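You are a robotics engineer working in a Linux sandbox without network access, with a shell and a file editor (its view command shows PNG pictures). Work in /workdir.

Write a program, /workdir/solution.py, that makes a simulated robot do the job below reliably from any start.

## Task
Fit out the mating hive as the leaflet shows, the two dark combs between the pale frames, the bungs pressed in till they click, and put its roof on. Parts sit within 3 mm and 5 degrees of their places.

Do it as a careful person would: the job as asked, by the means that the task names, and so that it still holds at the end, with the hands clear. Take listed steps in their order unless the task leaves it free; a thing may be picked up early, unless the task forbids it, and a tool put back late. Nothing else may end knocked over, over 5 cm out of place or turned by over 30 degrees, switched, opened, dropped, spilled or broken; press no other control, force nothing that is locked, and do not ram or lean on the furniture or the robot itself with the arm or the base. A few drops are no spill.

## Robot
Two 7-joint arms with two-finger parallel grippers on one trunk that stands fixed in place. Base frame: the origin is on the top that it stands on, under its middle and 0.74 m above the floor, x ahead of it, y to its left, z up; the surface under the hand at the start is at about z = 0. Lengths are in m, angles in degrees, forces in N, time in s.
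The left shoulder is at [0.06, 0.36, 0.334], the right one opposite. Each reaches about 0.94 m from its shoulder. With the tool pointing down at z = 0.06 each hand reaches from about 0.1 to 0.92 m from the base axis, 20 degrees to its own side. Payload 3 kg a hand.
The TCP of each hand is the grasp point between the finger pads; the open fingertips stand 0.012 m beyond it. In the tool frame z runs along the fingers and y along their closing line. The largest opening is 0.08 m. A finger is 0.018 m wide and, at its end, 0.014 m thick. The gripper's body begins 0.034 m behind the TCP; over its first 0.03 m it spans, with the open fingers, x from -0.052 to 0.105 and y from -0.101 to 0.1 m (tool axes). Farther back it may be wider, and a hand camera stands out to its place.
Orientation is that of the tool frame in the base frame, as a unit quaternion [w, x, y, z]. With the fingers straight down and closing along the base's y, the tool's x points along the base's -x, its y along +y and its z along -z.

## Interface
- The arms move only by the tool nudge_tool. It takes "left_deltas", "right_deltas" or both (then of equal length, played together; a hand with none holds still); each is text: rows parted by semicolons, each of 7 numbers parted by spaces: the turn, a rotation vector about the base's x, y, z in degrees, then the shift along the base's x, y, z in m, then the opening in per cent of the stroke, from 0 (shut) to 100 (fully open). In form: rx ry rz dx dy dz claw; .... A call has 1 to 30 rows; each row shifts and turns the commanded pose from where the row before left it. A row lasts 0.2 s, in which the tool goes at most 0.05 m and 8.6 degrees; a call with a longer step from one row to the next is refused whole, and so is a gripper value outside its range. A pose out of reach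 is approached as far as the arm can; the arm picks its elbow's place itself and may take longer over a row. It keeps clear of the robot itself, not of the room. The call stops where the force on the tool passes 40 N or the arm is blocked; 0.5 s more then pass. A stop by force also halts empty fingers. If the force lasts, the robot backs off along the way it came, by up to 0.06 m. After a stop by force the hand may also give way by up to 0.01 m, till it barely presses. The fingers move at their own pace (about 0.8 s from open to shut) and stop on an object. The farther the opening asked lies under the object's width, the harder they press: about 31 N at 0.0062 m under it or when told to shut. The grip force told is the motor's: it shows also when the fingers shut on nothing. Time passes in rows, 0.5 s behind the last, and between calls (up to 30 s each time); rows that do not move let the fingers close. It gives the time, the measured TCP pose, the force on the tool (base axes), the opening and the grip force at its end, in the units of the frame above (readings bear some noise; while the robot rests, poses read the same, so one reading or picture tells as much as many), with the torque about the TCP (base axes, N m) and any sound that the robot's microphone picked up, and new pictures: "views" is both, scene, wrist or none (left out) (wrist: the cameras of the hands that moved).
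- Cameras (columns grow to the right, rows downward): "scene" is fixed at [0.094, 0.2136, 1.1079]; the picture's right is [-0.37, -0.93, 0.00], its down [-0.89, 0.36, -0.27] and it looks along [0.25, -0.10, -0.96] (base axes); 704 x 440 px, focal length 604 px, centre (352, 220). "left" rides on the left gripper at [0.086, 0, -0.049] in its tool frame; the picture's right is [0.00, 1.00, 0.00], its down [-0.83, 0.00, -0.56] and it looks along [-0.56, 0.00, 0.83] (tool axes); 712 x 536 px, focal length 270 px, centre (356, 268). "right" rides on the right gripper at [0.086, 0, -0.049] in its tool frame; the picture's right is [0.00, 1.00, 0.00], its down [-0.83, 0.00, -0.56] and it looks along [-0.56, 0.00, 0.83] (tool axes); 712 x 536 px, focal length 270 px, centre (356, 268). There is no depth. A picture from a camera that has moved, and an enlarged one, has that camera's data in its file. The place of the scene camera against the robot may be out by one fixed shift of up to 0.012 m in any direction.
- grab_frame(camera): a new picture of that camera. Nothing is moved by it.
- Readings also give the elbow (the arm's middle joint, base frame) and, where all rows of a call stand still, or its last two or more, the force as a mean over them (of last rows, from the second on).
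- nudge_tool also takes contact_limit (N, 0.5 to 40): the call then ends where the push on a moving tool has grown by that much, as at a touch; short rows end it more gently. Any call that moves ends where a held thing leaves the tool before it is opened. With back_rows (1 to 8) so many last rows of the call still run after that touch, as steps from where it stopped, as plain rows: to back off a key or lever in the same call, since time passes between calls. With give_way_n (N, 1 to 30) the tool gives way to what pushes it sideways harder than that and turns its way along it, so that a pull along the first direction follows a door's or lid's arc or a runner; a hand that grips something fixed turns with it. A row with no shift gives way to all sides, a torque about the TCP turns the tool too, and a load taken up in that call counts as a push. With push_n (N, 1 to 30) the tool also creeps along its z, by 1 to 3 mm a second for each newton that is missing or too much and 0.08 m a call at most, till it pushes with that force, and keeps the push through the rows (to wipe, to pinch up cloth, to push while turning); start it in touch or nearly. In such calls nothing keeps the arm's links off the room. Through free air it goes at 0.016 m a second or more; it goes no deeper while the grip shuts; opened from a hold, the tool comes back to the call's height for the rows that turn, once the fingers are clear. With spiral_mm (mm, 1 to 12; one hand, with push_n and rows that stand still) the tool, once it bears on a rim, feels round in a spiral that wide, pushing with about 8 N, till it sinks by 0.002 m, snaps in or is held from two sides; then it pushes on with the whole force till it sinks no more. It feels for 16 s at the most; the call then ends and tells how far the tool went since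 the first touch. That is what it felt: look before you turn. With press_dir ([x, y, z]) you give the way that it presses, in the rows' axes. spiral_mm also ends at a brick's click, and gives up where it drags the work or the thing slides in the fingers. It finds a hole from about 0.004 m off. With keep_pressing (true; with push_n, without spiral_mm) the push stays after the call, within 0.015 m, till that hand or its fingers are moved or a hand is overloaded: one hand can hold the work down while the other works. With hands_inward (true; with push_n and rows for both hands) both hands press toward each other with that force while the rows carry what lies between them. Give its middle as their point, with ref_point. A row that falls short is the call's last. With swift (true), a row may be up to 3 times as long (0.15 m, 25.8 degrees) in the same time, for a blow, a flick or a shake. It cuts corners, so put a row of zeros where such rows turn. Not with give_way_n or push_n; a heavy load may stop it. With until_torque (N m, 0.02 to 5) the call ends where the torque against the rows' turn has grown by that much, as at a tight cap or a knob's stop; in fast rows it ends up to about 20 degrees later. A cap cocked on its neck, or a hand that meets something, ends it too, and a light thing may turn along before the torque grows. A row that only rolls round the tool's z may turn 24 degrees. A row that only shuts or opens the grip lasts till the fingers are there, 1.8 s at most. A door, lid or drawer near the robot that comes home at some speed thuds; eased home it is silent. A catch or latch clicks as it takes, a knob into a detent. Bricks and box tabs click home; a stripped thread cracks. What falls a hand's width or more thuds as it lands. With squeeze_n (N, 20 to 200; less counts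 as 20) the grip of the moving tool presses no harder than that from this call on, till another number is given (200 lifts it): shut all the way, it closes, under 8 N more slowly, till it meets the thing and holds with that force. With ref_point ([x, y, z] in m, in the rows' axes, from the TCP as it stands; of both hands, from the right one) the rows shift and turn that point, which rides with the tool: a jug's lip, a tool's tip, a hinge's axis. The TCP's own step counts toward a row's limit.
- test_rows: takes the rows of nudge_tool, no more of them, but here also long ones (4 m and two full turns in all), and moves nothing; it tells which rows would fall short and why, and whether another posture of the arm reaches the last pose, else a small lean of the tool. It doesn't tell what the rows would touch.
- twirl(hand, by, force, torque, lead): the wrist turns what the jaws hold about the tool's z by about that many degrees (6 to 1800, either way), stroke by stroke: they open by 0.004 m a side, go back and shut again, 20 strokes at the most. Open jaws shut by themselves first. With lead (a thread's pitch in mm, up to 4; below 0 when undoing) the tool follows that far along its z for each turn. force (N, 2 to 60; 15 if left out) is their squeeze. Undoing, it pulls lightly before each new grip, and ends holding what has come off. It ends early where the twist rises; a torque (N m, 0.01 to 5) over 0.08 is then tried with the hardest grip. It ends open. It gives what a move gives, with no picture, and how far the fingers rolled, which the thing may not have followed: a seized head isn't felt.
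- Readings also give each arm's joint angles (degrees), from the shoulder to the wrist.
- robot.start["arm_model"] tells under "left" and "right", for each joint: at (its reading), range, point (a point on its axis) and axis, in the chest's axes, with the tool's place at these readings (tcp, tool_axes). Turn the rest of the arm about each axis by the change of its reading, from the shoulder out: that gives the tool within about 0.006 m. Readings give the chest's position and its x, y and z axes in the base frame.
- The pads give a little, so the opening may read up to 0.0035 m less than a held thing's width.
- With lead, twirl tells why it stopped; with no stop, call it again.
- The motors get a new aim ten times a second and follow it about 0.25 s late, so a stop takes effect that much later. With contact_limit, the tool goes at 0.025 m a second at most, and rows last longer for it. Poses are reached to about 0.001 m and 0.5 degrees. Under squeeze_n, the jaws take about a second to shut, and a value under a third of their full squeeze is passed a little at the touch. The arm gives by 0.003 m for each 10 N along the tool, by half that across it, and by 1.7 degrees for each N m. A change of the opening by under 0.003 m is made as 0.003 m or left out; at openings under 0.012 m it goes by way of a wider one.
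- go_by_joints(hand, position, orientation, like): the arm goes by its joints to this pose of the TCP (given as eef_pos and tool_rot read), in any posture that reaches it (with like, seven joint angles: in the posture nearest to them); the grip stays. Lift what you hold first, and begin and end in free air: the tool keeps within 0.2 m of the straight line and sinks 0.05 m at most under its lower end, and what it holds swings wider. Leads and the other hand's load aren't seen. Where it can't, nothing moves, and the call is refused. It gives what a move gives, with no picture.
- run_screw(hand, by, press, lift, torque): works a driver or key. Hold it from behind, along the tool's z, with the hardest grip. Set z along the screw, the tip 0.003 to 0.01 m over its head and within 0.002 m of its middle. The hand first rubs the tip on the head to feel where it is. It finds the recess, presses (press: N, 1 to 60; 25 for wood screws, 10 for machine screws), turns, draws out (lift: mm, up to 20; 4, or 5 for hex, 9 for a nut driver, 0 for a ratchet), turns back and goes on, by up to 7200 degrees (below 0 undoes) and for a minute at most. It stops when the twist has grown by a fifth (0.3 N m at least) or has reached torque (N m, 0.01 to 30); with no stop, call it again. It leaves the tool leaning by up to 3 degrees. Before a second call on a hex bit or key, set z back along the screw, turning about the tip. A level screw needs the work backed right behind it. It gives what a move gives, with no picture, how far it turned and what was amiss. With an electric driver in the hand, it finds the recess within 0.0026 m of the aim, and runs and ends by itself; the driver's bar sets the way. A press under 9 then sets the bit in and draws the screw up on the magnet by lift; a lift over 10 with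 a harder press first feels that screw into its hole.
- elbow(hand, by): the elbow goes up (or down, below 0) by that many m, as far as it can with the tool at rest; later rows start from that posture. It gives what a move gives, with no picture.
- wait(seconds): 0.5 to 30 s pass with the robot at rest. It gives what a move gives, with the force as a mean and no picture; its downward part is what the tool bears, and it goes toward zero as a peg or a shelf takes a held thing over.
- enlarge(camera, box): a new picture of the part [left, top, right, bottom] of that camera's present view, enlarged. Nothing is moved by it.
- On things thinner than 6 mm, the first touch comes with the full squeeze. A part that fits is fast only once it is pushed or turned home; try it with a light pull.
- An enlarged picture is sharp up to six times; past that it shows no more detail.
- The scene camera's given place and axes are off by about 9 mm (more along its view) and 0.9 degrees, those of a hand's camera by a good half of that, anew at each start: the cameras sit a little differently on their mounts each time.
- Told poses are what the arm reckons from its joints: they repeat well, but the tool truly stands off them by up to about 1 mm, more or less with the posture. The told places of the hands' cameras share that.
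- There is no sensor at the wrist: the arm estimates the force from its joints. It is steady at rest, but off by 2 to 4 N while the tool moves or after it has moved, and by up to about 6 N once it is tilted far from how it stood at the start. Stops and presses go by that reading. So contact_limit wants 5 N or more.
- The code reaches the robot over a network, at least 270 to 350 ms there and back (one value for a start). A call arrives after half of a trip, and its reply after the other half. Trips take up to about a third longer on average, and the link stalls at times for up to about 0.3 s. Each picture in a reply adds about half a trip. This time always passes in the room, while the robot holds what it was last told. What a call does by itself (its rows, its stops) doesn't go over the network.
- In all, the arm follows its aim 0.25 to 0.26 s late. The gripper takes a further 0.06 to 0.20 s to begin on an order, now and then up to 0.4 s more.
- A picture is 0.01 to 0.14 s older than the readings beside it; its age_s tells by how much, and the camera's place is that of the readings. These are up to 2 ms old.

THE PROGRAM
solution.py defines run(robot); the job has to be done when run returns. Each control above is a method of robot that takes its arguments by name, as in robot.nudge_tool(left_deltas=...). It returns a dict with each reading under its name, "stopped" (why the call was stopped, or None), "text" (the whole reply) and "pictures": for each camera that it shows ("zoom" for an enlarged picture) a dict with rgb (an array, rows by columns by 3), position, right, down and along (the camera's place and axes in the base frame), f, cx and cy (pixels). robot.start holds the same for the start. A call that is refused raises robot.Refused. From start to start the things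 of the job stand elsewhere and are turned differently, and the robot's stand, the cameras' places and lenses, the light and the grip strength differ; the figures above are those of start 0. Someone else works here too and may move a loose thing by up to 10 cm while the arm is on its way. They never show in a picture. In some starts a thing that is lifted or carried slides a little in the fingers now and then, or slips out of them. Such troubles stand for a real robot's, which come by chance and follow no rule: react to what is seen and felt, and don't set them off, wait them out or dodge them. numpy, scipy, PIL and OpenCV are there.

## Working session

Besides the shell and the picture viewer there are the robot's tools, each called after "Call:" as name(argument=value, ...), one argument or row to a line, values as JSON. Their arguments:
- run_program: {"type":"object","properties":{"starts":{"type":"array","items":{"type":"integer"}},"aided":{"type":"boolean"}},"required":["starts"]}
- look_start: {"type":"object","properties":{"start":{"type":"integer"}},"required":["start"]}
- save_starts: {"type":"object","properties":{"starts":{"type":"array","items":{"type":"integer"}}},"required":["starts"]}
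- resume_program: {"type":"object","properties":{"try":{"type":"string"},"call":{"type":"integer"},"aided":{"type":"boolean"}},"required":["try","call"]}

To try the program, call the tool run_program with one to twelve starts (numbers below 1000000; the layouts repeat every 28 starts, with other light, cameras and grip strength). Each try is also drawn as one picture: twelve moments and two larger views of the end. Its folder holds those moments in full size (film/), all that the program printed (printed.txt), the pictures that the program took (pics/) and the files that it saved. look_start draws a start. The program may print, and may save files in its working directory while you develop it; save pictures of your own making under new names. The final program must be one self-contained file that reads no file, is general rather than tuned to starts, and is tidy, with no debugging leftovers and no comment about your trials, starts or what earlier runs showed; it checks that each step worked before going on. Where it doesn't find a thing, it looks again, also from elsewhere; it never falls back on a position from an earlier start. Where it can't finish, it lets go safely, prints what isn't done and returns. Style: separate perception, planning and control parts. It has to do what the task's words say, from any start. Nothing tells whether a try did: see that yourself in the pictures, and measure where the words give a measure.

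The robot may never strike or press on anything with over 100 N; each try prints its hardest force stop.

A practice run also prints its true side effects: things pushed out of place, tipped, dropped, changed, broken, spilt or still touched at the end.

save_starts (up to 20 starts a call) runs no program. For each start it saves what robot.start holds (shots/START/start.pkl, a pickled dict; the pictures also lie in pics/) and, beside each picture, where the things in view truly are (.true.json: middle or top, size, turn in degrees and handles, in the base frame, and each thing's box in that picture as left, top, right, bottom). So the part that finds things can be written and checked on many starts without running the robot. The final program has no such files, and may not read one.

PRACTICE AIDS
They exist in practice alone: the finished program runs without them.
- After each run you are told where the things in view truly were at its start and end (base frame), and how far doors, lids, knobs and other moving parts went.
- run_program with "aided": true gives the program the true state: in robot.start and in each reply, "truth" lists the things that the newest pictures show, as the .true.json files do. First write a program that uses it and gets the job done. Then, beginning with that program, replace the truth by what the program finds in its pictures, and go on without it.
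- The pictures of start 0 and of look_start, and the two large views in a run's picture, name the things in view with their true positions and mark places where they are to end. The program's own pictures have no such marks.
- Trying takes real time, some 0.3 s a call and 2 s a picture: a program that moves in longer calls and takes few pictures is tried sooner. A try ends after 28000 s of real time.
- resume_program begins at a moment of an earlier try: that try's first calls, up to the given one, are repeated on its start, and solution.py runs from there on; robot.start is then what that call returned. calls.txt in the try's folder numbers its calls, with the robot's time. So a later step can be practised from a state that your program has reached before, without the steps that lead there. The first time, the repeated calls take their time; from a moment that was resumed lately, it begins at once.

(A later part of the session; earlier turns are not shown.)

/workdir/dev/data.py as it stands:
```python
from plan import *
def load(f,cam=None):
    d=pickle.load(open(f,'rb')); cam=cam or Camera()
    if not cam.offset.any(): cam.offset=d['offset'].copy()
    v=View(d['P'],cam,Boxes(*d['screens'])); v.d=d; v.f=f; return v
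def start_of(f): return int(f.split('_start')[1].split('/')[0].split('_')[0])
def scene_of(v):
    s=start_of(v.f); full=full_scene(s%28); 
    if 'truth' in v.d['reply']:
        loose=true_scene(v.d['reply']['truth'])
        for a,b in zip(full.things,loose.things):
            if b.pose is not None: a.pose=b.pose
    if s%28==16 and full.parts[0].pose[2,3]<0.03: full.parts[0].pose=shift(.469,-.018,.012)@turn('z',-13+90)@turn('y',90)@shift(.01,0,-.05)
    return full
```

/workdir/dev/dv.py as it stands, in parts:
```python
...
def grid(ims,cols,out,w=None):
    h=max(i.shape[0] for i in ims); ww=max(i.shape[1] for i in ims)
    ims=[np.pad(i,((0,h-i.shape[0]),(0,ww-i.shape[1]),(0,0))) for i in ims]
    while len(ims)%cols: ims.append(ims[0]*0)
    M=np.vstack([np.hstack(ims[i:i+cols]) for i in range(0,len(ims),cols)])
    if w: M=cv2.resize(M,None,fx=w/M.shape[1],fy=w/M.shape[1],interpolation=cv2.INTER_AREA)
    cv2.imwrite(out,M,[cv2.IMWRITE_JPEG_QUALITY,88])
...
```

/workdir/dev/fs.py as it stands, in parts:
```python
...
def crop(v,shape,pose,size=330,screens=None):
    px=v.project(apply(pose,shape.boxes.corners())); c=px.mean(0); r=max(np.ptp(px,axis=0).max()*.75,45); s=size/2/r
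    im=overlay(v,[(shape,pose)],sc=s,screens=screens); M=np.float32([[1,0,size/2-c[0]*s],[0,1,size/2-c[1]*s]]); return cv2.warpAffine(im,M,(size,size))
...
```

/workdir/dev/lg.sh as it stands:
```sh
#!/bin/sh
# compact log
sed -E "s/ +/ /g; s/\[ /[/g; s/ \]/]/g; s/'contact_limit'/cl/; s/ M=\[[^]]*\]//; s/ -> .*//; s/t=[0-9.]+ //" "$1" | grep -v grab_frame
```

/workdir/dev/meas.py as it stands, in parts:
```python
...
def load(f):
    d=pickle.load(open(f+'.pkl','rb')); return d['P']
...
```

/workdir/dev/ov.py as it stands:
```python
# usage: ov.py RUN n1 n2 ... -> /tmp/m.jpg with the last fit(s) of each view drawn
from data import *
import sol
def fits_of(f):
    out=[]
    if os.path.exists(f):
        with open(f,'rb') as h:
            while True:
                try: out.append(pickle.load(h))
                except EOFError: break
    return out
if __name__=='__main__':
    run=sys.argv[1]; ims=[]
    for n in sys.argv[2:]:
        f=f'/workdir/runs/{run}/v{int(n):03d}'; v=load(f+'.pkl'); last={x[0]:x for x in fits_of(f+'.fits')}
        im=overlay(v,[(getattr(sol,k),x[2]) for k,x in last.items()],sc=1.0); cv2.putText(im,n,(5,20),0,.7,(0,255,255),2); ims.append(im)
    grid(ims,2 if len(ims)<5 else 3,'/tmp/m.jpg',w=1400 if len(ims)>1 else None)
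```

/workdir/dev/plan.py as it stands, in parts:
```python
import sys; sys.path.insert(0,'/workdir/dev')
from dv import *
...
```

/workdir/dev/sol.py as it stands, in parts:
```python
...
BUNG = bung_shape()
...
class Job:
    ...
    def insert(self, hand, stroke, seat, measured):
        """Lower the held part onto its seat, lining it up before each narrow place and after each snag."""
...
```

```bash
cd /workdir; sh dev/lg.sh runs/028_start184/log.txt | cut -c1-170 | awk '/==== first bung/,0' | awk '/STEP insert/,0' | head -110
```

```text
STEP insert
#314 go_by l n=1 p=[379.9 444.6 413.7] F=[0.1 -0.7 1.] w=79.8 
#315 go_by r n=1 p=[325.9 -75.1 270.2] F=[1.9 -0.5 -0.4] w=32.0 
 fit BUNG s=2 sup=0.66 n=51 d=[-0.39 0.63 0.45] r=[-0.3 -0.05 -0.]
 fit BUNG s=8 sup=0.41 n=50 d=[3.83 -7.08 3.12] r=[-8.72 -4.96 -0.]
 fit BUNG s=14 sup=0.42 n=69 d=[10.89 -19.86 14.39] r=[10.44 7.06 0.12]
 fit CROWN s=1.5 sup=0.88 n=164 d=[0.99 -0.88 1.75] r=[0.08 0.04 -0.01]
#317 nudge r n=1 p=[328.1 -76.4 270.9] F=[0.3 -0.7 -1.5] w=32.0 
#318 nudge r n=7 p=[327.9 -76.2 173.2] F=[1.3 0. 0.4] w=32.0 
 fit BUNG s=2 sup=0.73 n=50 d=[-0.28 0.33 0.36] r=[0.07 0.15 0.]
 fit BUNG s=8 sup=0.72 n=50 d=[-0.37 0.44 0.34] r=[-0.02 0.28 0.]
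 fit BUNG s=14 sup=0.33 n=69 d=[11.73 -18.13 13.95] r=[12.18 6.75 -0.2]
 fit CROWN s=1.5 sup=0.84 n=176 d=[0.68 -1.09 2.46] r=[0.03 0. -0.04]
#320 nudge r n=12 {cl: 8.0} p=[327.5 -76.8 155.3] F=[0.7 -0.5 -0.9] w=32.0 stopped in row 12 (right hand): TOUCH 
#321 nudge r n=3 p=[328.2 -76.4 174.4] F=[1. 0.8 -1.] w=32.0 
 fit BUNG s=2 sup=0.71 n=50 d=[0.06 -0.17 -0.44] r=[-0.14 0.07 -0.]
 fit BUNG s=8 sup=0.68 n=50 d=[0.04 -0.2 -0.44] r=[-0.22 0.17 -0.]
 fit BUNG s=14 sup=0.66 n=50 d=[0.07 -0.2 -0.43] r=[-0.43 0.4 -0.02]
 fit CROWN s=1.5 sup=0.84 n=151 d=[0.75 -1.04 2.35] r=[0.02 0.01 -0.02]
#323 nudge r n=12 {cl: 8.0} p=[327.2 -76.9 154.8] F=[0.4 0.9 -0.9] w=32.0 stopped in row 12 (right hand): TOUCH 
#324 nudge r n=3 p=[327.4 -77. 174.2] F=[0.1 -1.3 -1.] w=32.0 
 fit BUNG s=2 sup=0.68 n=50 d=[0.08 -0.11 0.08] r=[-0.02 0.04 -0.]
 fit BUNG s=8 sup=0.68 n=50 d=[0.09 -0.15 0.1] r=[-0.07 0.1 -0.]
 fit BUNG s=14 sup=0.64 n=50 d=[0.09 -0.16 0.1] r=[-0.2 0.25 -0.01]
 fit CROWN s=1.5 sup=0.85 n=152 d=[0.78 -1.06 2.29] r=[0.02 0.01 -0.01]
#326 nudge r n=12 {cl: 8.0} p=[326.8 -76.2 152.4] F=[-1.4 -1.5 -0.3] w=32.0 
#327 nudge r n=2 {cl: 8.0} p=[327.1 -75.9 150.6] F=[-0.9 -2.2 0.1] w=32.0 stopped in row 2 (right hand): TOUCH 
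STEP press_home
#328 nudge r n=9 {cl: 24.0} p=[326.7 -75.6 149.8] F=[-2.9 -2.2 0.7] w=32.0 stopped in row 7 (right hand): TOUCH ['heard: snap']
#329 nudge r n=1 p=[327.8 -76.3 149.6] F=[0.2 -1.3 -0.1] w=37.0 
#330 nudge r n=3 p=[327.5 -76.2 173.] F=[1.2 -0.5 -1.3] w=37.0 
#331 nudge r n=4 p=[327.6 -76.6 270.5] F=[0.6 -0.3 -1.] w=37.0 
#332 nudge r n=1 p=[327.6 -76.3 270.2] F=[0.7 -0.3 -0.8] w=80.0 
STEP sits_right
 fit CROWN s=1.5 sup=0.88 n=155 d=[1.41 -0.64 2.02] r=[0.07 0.01 -0.18]
 fit BUNG s=1.5 sup=0.98 n=56 d=[1.11 -1.36 -1.04] r=[-0.08 -0.1 0.01]
==== second bung (after call 333)
PLAN fit second bung right cost 1.2 tilt 0 (0, 0, 15) w34 1.5s
STEP take
#334 nudge r n=1 p=[327.6 -76.3 270.2] F=[0.7 -0.3 -0.8] w=50.0 
#335 go_by r n=1 p=[372.7 230.4 270.1] F=[0.5 -0.8 -0.6] w=50.0 
 fit BUNG s=3 sup=0.95 n=55 d=[0.45 0.34 -0.13] r=[-0.01 0. -0.02]
#337 nudge r n=7 p=[373.8 230.2 66.7] F=[0.1 0.3 -0.3] w=50.0 
 fit BUNG s=3 sup=0.87 n=60 d=[-0.39 -0.67 -0.24] r=[0. -0.02 0.05]
#339 nudge r n=12 {cl: 6.0} p=[373. 229.9 20.7] F=[0.3 0.3 0.] w=50.0 
#340 nudge r n=1 p=[373. 230. 20.8] F=[0.7 -0.8 -0.1] w=32.0 
#341 nudge r n=4 p=[372.5 229.8 50.3] F=[1.2 -0.3 -1.1] w=32.0 
#342 nudge r n=1 p=[372.1 229.9 65.7] F=[1.3 1. -1.8] w=32.0 
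#343 nudge r n=7 p=[372.4 229.8 269.1] F=[0.9 0.6 0.] w=32.0 
STEP insert
#344 go_by r n=1 p=[326. 75.3 270.1] F=[1.3 -0.4 -1.6] w=32.0 ['LIKE [57. -2. 1. 131. 0. 51. -61.] GOT [50. -2. 8. 131. 0. 51. -62.]']
 fit BUNG s=2 sup=0.48 n=46 d=[-0.48 -1.09 0.] r=[1.44 -0.87 0.]
 fit BUNG s=8 sup=0.57 n=47 d=[-2.44 -3.54 -1.54] r=[-1.16 0.79 -0.01]
 fit BUNG s=14 sup=0.58 n=47 d=[-2.53 -3.38 -1.49] r=[-1.14 0.64 0.]
 fit CROWN s=1.5 sup=0.90 n=135 d=[0.91 -0.13 1.53] r=[-0.01 0.04 -0.2]
#346 nudge r n=1 p=[328.6 71.5 272.2] F=[0.8 0.7 -0.5] w=32.0 
#347 nudge r n=7 p=[328.9 71.7 172.5] F=[1.2 0.1 0.] w=32.0 
 fit BUNG s=2 sup=0.54 n=46 d=[0.04 -0.01 0.42] r=[-0.9 0.53 0.]
 fit BUNG s=8 sup=0.62 n=47 d=[0.26 0.56 0.73] r=[-0.47 0.42 -0.]
 fit BUNG s=14 sup=0.60 n=47 d=[0.46 1.49 1.2] r=[0.3 0.5 -0.03]
 fit CROWN s=1.5 sup=0.69 n=90 d=[1.14 0.13 2.31] r=[0.02 0.05 -0.13]
 fit CROWN s=6 sup=0.69 n=89 d=[1.13 0.04 2.36] r=[0.04 0.04 -0.3]
#349 nudge r n=12 {cl: 8.0} p=[328.4 72.9 153.4] F=[0.4 -0.1 0.6] w=32.0 stopped in row 12 (right hand): TOUCH 
#350 nudge r n=3 p=[328.2 72.5 174.] F=[0.3 0.5 -1.9] w=32.0 
 fit BUNG s=2 sup=0.58 n=46 d=[0.39 0.67 -0.2] r=[0.46 -0.23 0.]
 fit BUNG s=8 sup=0.65 n=47 d=[-1.12 -1.71 -1.48] r=[-1.81 1.06 -0.02]
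 fit BUNG s=14 sup=0.66 n=46 d=[0.4 0.72 -0.11] r=[1.17 0.2 0.07]
 fit CROWN s=1.5 sup=0.67 n=97 d=[1.06 0.03 2.03] r=[0.01 0.05 -0.16]
 fit CROWN s=6 sup=0.69 n=94 d=[1.04 -0.06 2.07] r=[0.04 0.04 -0.31]
#352 nudge r n=13 {cl: 8.0} p=[329. 71.8 153.4] F=[-0.4 -0.3 4.] w=32.0 
#353 nudge r n=2 {cl: 8.0} p=[329.2 72.3 153.5] F=[0.7 -0.5 0.5] w=32.0 stopped in row 2 (right hand): TOUCH 
#354 nudge r n=3 p=[329.2 71.6 175.7] F=[0.2 -1.2 -0.4] w=32.0 
 fit BUNG s=2 sup=0.59 n=47 d=[0.06 0.02 -0.11] r=[-0.11 0.06 0.]
 fit BUNG s=8 sup=0.63 n=47 d=[2.05 3.61 2.] r=[3.16 -1.77 0.02]
 fit BUNG s=14 sup=0.63 n=47 d=[2.09 3.7 2.05] r=[3.26 -1.76 0.03]
 fit CROWN s=1.5 sup=0.69 n=91 d=[1.12 0.11 1.96] r=[0.01 0.05 -0.14]
 fit CROWN s=6 sup=0.70 n=90 d=[1.11 -0. 2.02] r=[0.04 0.04 -0.3]
#356 nudge r n=12 {cl: 8.0} p=[330. 71.4 153.6] F=[0.9 -1.4 0.4] w=32.0 stopped in row 12 (right hand): TOUCH 
STEP press_home
#357 nudge r n=9 {cl: 24.0} p=[330.4 71.9 153.3] F=[0.2 -0.7 0.3] w=32.0 stopped in row 9 (right hand): TOUCH 
#358 nudge r n=13 {cl: 38.0} p=[331.3 74.3 152.1] F=[1.4 -1.7 -0.5] w=32.5 stopped in row 13 (right hand): TOUCH 
#359 nudge r n=1 p=[331.4 74.3 152.] F=[1.8 -1.5 -2.2] w=36.5 
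STEP press_with_fingertips
#360 nudge r n=2 p=[331.6 81. 181.7] F=[1.1 -1. -1.2] w=36.5 
#361 nudge r n=1 p=[331.6 81. 181.8] F=[1.1 -1. -1.1] w=34.5 
#362 nudge r n=6 {cl: 6.0} p=[331.9 80.9 159.5] F=[1.5 -0.6 0.7] w=34.5 
STEP press_home
#363 nudge r n=10 {cl: 24.0} p=[332. 81.2 155.4] F=[1.9 -0.9 -0.3] w=34.0 stopped in row 10 (right hand): TOUCH 
#364 nudge r n=13 {cl: 38.0} p=[333.6 83.7 154.9] F=[1.8 -6.8 34.6] w=33.8 
PRINT second bung: the second bung doesn't click
#365 nudge r n=4 p=[331.2 81. 167.5] F=[1.4 0.4 -1.6] w=34.0 
#366 nudge r n=1 p=[331.2 80.9 170.7] F=[1.3 -0.4 -1.8] w=34.0 
#367 nudge r n=4 p=[331.3 80.1 270.2] F=[1.1 -1.3 -1.2] w=34.0 
PLAN fit second bung right cost 1.0 tilt 1 (0, 0, 15) w34 1.8s
STEP take
#368 nudge r n=1 p=[331.3 80.4 269.9] F=[1.1 -1.2 -1.] w=50.0 ['heard: thud']
#369 go_by r n=1 p=[330.4 78.1 270.7] F=[0.5 -1.1 0.2] w=50.0 ['LIKE [55. -1. 3. 130. 0. 51. -2.] GOT [51. -1. 7. 130. 0. 51. -2.]']
 fit BUNG s=3 sup=0.20 n=55 d=[0.54 1.35 -0.27] r=[-0.03 0. -0.01]
 best BUNG sup=0.00 col=0.00 n=0 [0. 0. 0.] [0. 0. 0.] 0.0s
PRINT second bung: the second bung is not where it was
STEP look_round
#371 go_by r n=1 p=[379.3 -455.7 414.] F=[0.3 1.4 -0.6] w=50.0 
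#372 go_by l n=1 p=[373.2 79. 460.9] F=[-0.1 -1.5 -0.9] w=79.8 
#374 go_by l n=1 p=[277.4 133.4 354.] F=[0.5 -0.8 -1.6] w=79.8 
#376 go_by l n=1 p=[363.3 115.2 289.1] F=[-0.2 -0.8 0.9] w=79.8 
#378 go_by l n=1 p=[290.9 46.4 289.3] F=[0.5 -0.3 0.9] w=79.8 
 best BUNG sup=0.00 col=0.00 n=0 [0. 0. 0.] [0. 0. 0.] 0.1s
 free BUNG sup=0.77 col=0.21 n=397 [369.6 21.5 156.6] [-178.34 -4.87 -96.66] mid [369.82 20.51 145.16] 2.5s
PLAN fit second bung left cost 1.5 tilt 0 (0, 0, 15) w34 MEET 7.7s
STEP take
```

```bash
cd /workdir; sh dev/lg.sh runs/028_start184/log.txt | cut -c1-150 | awk '/^#378/,0' | sed -n 4,16p;  sh dev/lg.sh runs/028_start184/log.txt | cut -c1-150 | tail -75 | grep -v "fit CROWN\|fit HIVE" | head -48; cd dev; cat > /tmp/bt.py <<'EOF'
import sys; sys.path.insert(0,'/workdir/dev')
from ov import *
from fs import crop
import glob
ims=[]
for run,lo,hi in (('028_start184',379,500),('028_start177',353,440)):
  k=0
  for f in sorted(glob.glob(f'/workdir/runs/{run}/v*.fits')):
    n=int(f[-8:-5]); xs=[x for x in fits_of(f) if x[0]=='BUNG']
    if xs and lo<n<hi and k<4:
        x=xs[-1]; v=load(f[:-5]+'.pkl'); ims.append(crop(v,BUNG,x[2])); cv2.putText(ims[-1],str(n),(5,20),0,.7,(0,255,255),2); k+=1
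grid(ims,4,'/tmp/m.jpg')
EOF
python3 /tmp/bt.py
```

```text
PLAN fit second bung left cost 1.5 tilt 0 (0, 0, 15) w34 MEET 7.7s
STEP take
#380 nudge l n=1 p=[290.8 46.4 289.2] F=[0.5 -0.4 0.7] w=49.8 
#381 go_by l n=1 p=[370.8 24.3 269.8] F=[0.3 -1.3 0.8] w=49.8 
 fit BUNG s=3 sup=0.66 n=106 d=[-0.4 0.4 0.29] r=[0.12 0.01 0.03]
 best BUNG sup=0.00 col=0.00 n=0 [0. 0. 0.] [0. 0. 0.] 0.0s
PRINT second bung: the second bung is not where it was
STEP look_round
#383 go_by l n=1 p=[355.3 21.4 383.1] F=[-0.3 -1.8 -2.9] w=49.8 
#385 go_by l n=1 p=[299.8 50. 354.2] F=[0.6 -0.5 0.2] w=49.8 
#387 go_by l n=1 p=[403.8 56.5 289.7] F=[0.6 0.3 1.7] w=49.8 
#389 go_by l n=1 p=[329.5 -10. 289.8] F=[-0.3 -1.9 -0.2] w=49.8 
 best BUNG sup=0.00 col=0.00 n=0 [0. 0. 0.] [0. 0. 0.] 0.1s
 fit BUNG s=14 sup=0.57 n=76 d=[-2.99 0.27 0.94] r=[0.61 0.73 -0.05]
#509 go_by l n=1 p=[430.9 86.6 296.7] F=[-4.4 -1.5 -1.3] w=49.8 
#510 nudge l n=1 p=[432. 68.1 301.2] F=[-3.8 -1.4 -1.] w=49.8 
 fit BUNG s=2 sup=0.73 n=50 d=[2.62 0.99 -1.29] r=[0.05 0.03 0.]
 fit BUNG s=4 sup=0.88 n=50 d=[2.57 0.64 -2.02] r=[2.42 0.5 0.08]
#512 nudge l n=2 p=[430.6 35.8 307.1] F=[-2.9 0.7 -1.9] w=49.8 
 fit BUNG s=2 sup=0.92 n=50 d=[-0.13 -0.01 0.12] r=[0.22 0.06 -0.02]
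#514 nudge l n=8 {cl: 6.0} p=[430.9 9.4 316.7] F=[-3.3 0.2 -1.6] w=49.8 
#515 nudge l n=1 p=[430.5 9.4 316.3] F=[-3.9 -0.4 -1.4] w=32.0 
#516 nudge r n=1 p=[430.2 -2.7 320.7] F=[-0.4 1.6 -0.4] w=50.3 
#517 nudge r n=4 p=[430.4 -31.8 328.8] F=[1. 3. -0.1] w=50.3 
#518 nudge r n=2 p=[430.1 -79.8 341.8] F=[1.1 2.3 -1.9] w=50.3 
STEP insert
#519 go_by r n=1 p=[380.2 -455.6 414.1] F=[1.2 0.8 -0.5] w=50.3 
#520 go_by l n=1 p=[481.1 109.7 366.4] F=[-3.2 -1.3 -3.] w=32.0 
#521 go_by l n=1 p=[326. 74.8 269.9] F=[0. -0.6 -0.6] w=32.0 
 fit BUNG s=2 sup=0.56 n=46 d=[-0.14 -0.7 1.37] r=[0.31 0.03 -0.]
 fit BUNG s=8 sup=0.62 n=46 d=[0.02 -5.11 -0.82] r=[-4.74 0.01 0.01]
 fit BUNG s=14 sup=0.64 n=46 d=[0.03 -5.41 -0.97] r=[-5.27 -0.11 0.02]
#523 nudge l n=1 p=[326.3 75.5 273.8] F=[0.6 -0.7 0.1] w=32.0 
#524 nudge l n=7 p=[326.5 75.6 173.6] F=[-0.3 -1.5 -0.6] w=32.0 
 fit BUNG s=2 sup=0.49 n=46 d=[-0.05 -0.17 0.27] r=[-0.47 0.01 -0.]
 fit BUNG s=8 sup=0.58 n=46 d=[-0.18 0.44 0.64] r=[-0.33 0.05 -0.02]
 fit BUNG s=14 sup=0.63 n=46 d=[-0.26 0.93 0.92] r=[-0.29 0. -0.05]
#526 nudge l n=12 {cl: 8.0} p=[325.7 74.3 152.9] F=[-0.1 -2.2 2.] w=32.0 stopped in row 12 (left hand): TOUCH 
STEP press_home
#527 nudge l n=9 {cl: 24.0} p=[326. 73.2 150.5] F=[-0.5 -1.7 2.7] w=32.0 stopped in row 9 (left hand): TOUCH 
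#528 nudge l n=13 {cl: 38.0} p=[326.9 71.6 146.] F=[-0.3 1.2 2.9] w=32.3 stopped in row 13 (left hand): the force on the tool passed its limit at 40 N
#529 nudge l n=1 p=[326.8 71.6 146.1] F=[0.9 -0.2 2.] w=36.2 
#530 nudge l n=4 p=[326.4 72. 170.4] F=[0.7 -1. 1.2] w=36.2 
#531 nudge l n=4 p=[325.8 72. 270.6] F=[1.4 -1.9 -1.1] w=36.2 
#532 nudge l n=1 p=[326. 71.7 270.7] F=[1.1 -1.7 -0.6] w=80.0 
STEP sits_right
 fit BUNG s=1.5 sup=0.91 n=43 d=[-0.58 2.32 -0.96] r=[-0.25 -0.01 -0.01]
==== roof (after call 533)
PLAN fit roof right cost 1.1 tilt 0 (0, 0, 54) w16 0.2s
STEP preview_seat
#534 nudge r n=1 p=[380.3 -455.5 414.] F=[0.8 0.9 -0.4] w=80.0 
#535 go_by l n=1 p=[380.6 444.5 414.2] F=[0.8 -3.2 -1.3] w=80.0 
#536 go_by r n=1 p=[325.7 0.8 270.2] F=[-0.6 -0.4 -1.4] w=80.0 
STEP take
#538 nudge r n=1 p=[326. 0.4 270.3] F=[-0.5 -0.4 -1.3] w=40.0 
#539 go_by r n=1 p=[509.9 -348. 269.8] F=[1.1 0.3 -0.7] w=40.0 
 fit ROOF s=3 sup=0.98 n=132 d=[1.29 -1.98 -0.61] r=[-0.15 0.13 -0.23]
#541 nudge r n=6 p=[511. -349.5 104.] F=[1.8 -0.5 -0.6] w=40.0 
 fit ROOF s=3 sup=0.90 n=109 d=[0.07 1.48 -1.44] r=[-0.31 0.17 0.1]
#543 nudge r n=12 {cl: 6.0} p=[511.4 -347.6 59.1] F=[-0.9 -0.5 -0.2] w=40.0 
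#544 nudge r n=1 p=[511.3 -347.7 59.] F=[-0.9 -0.5 -0.1] w=15.8 Traceback (most recent call last):
  File "/tmp/bt.py", line 11, in <module>
    x=xs[-1]; v=load(f[:-5]+'.pkl'); ims.append(crop(v,BUNG,x[2])); cv2.putText(ims[-1],str(n),(5,20),0,.7,(0,255,255),2); k+=1
                ~~~~^^^^^^^^^^^^^^^
  File "/workdir/dev/data.py", line 3, in load
    d=pickle.load(open(f,'rb')); cam=cam or Camera()
                  ~~~~^^^^^^^^
FileNotFoundError: [Errno 2] No such file or directory: '/workdir/runs/028_start184/v382.pkl'
```

View /tmp/m.jpg

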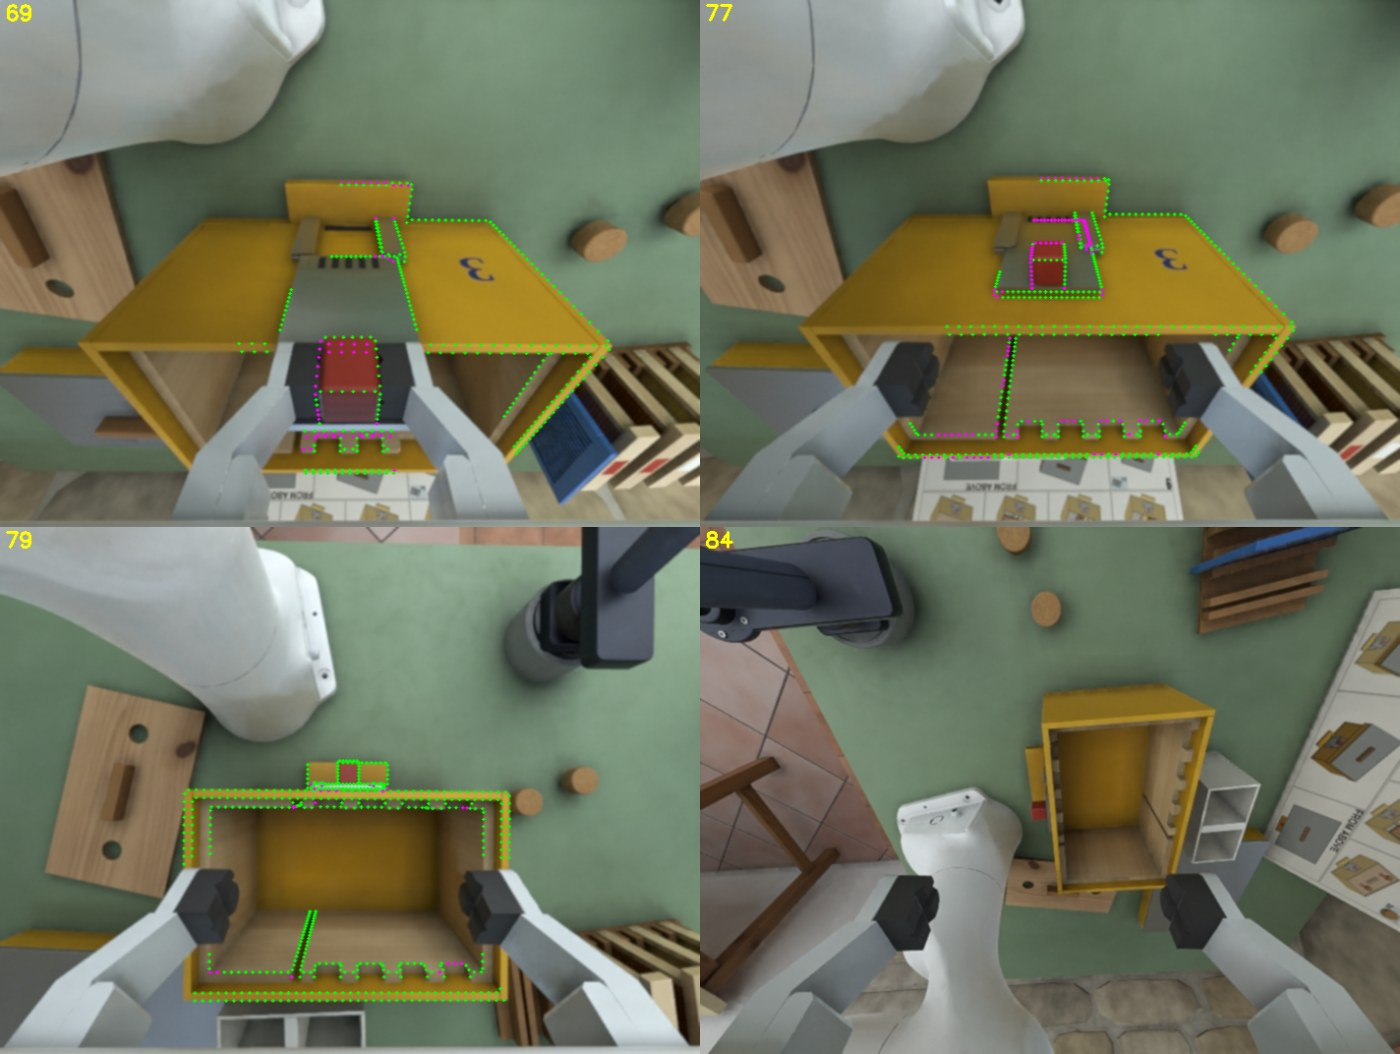

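```bash
cd /workdir; ls; wc -l src/*.py; ls dev runs | head -150
```

```text
__pycache__
dev
pics
runs
shots
solution.py
src
src_026
start0
   217 src/a_geometry.py
   463 src/b_things.py
   304 src/c_vision.py
   272 src/d_detect.py
   110 src/e_arm.py
   536 src/f_planner.py
   161 src/g_control.py
   418 src/h_job.py
  2481 total
dev:
a.jpg
a.png
b.jpg
build.sh
c2left.npy
cal.py
cal1.py
cal2.py
col.pkl
col.py
data.py
det.py
det2.py
dv.py
ed.py
fake.py
fs.py
gset.py
gtest.py
hook.py
inject.py
lg.sh
lib0.py
m0.jpg
m1.jpg
m2.jpg
m2.py
m3.py
meas.py
mem.py
mk.sh
mont.py
notch.py
ov.py
plan.py
pm.py
resume.sh
room.py
selfc.py
sol.py
st.py
sum.sh
sv.py
t1.py
t2.py
tab.py
top.py
vf.py
why.py

runs:
002_start1
004_start0
005_start2
006_start22
007_start2
008_start2
009_start2
010_start23
011_start23
012_start23
013_start1
013_start14
013_start5
013_start9
014_start0
014_start1
014_start11
014_start14
014_start16
014_start22
014_start24
014_start27
014_start5
014_start9
015_start9
016_start0
016_start1
016_start12
016_start14
016_start16
016_start23
016_start24
017_start3
018_start3
019_start28
019_start29
019_start33
019_start44
020_start56
020_start57
020_start59
020_start61
020_start70
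020_start72
021_start100
021_start102
021_start106
021_start111
021_start87
021_start88
021_start92
021_start93
021_start94
021_start96
021_start97
021_start98
022_start96
023_start96
024_start96
025_start94
026_start117
026_start119
026_start120
026_start121
026_start122
026_start124
026_start126
026_start127
026_start134
026_start135
026_start136
026_start139
028_start174
028_start176
028_start177
028_start180
028_start182
028_start183
028_start184
028_start190
028_start191
028_start195
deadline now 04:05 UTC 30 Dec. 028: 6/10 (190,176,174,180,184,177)
```

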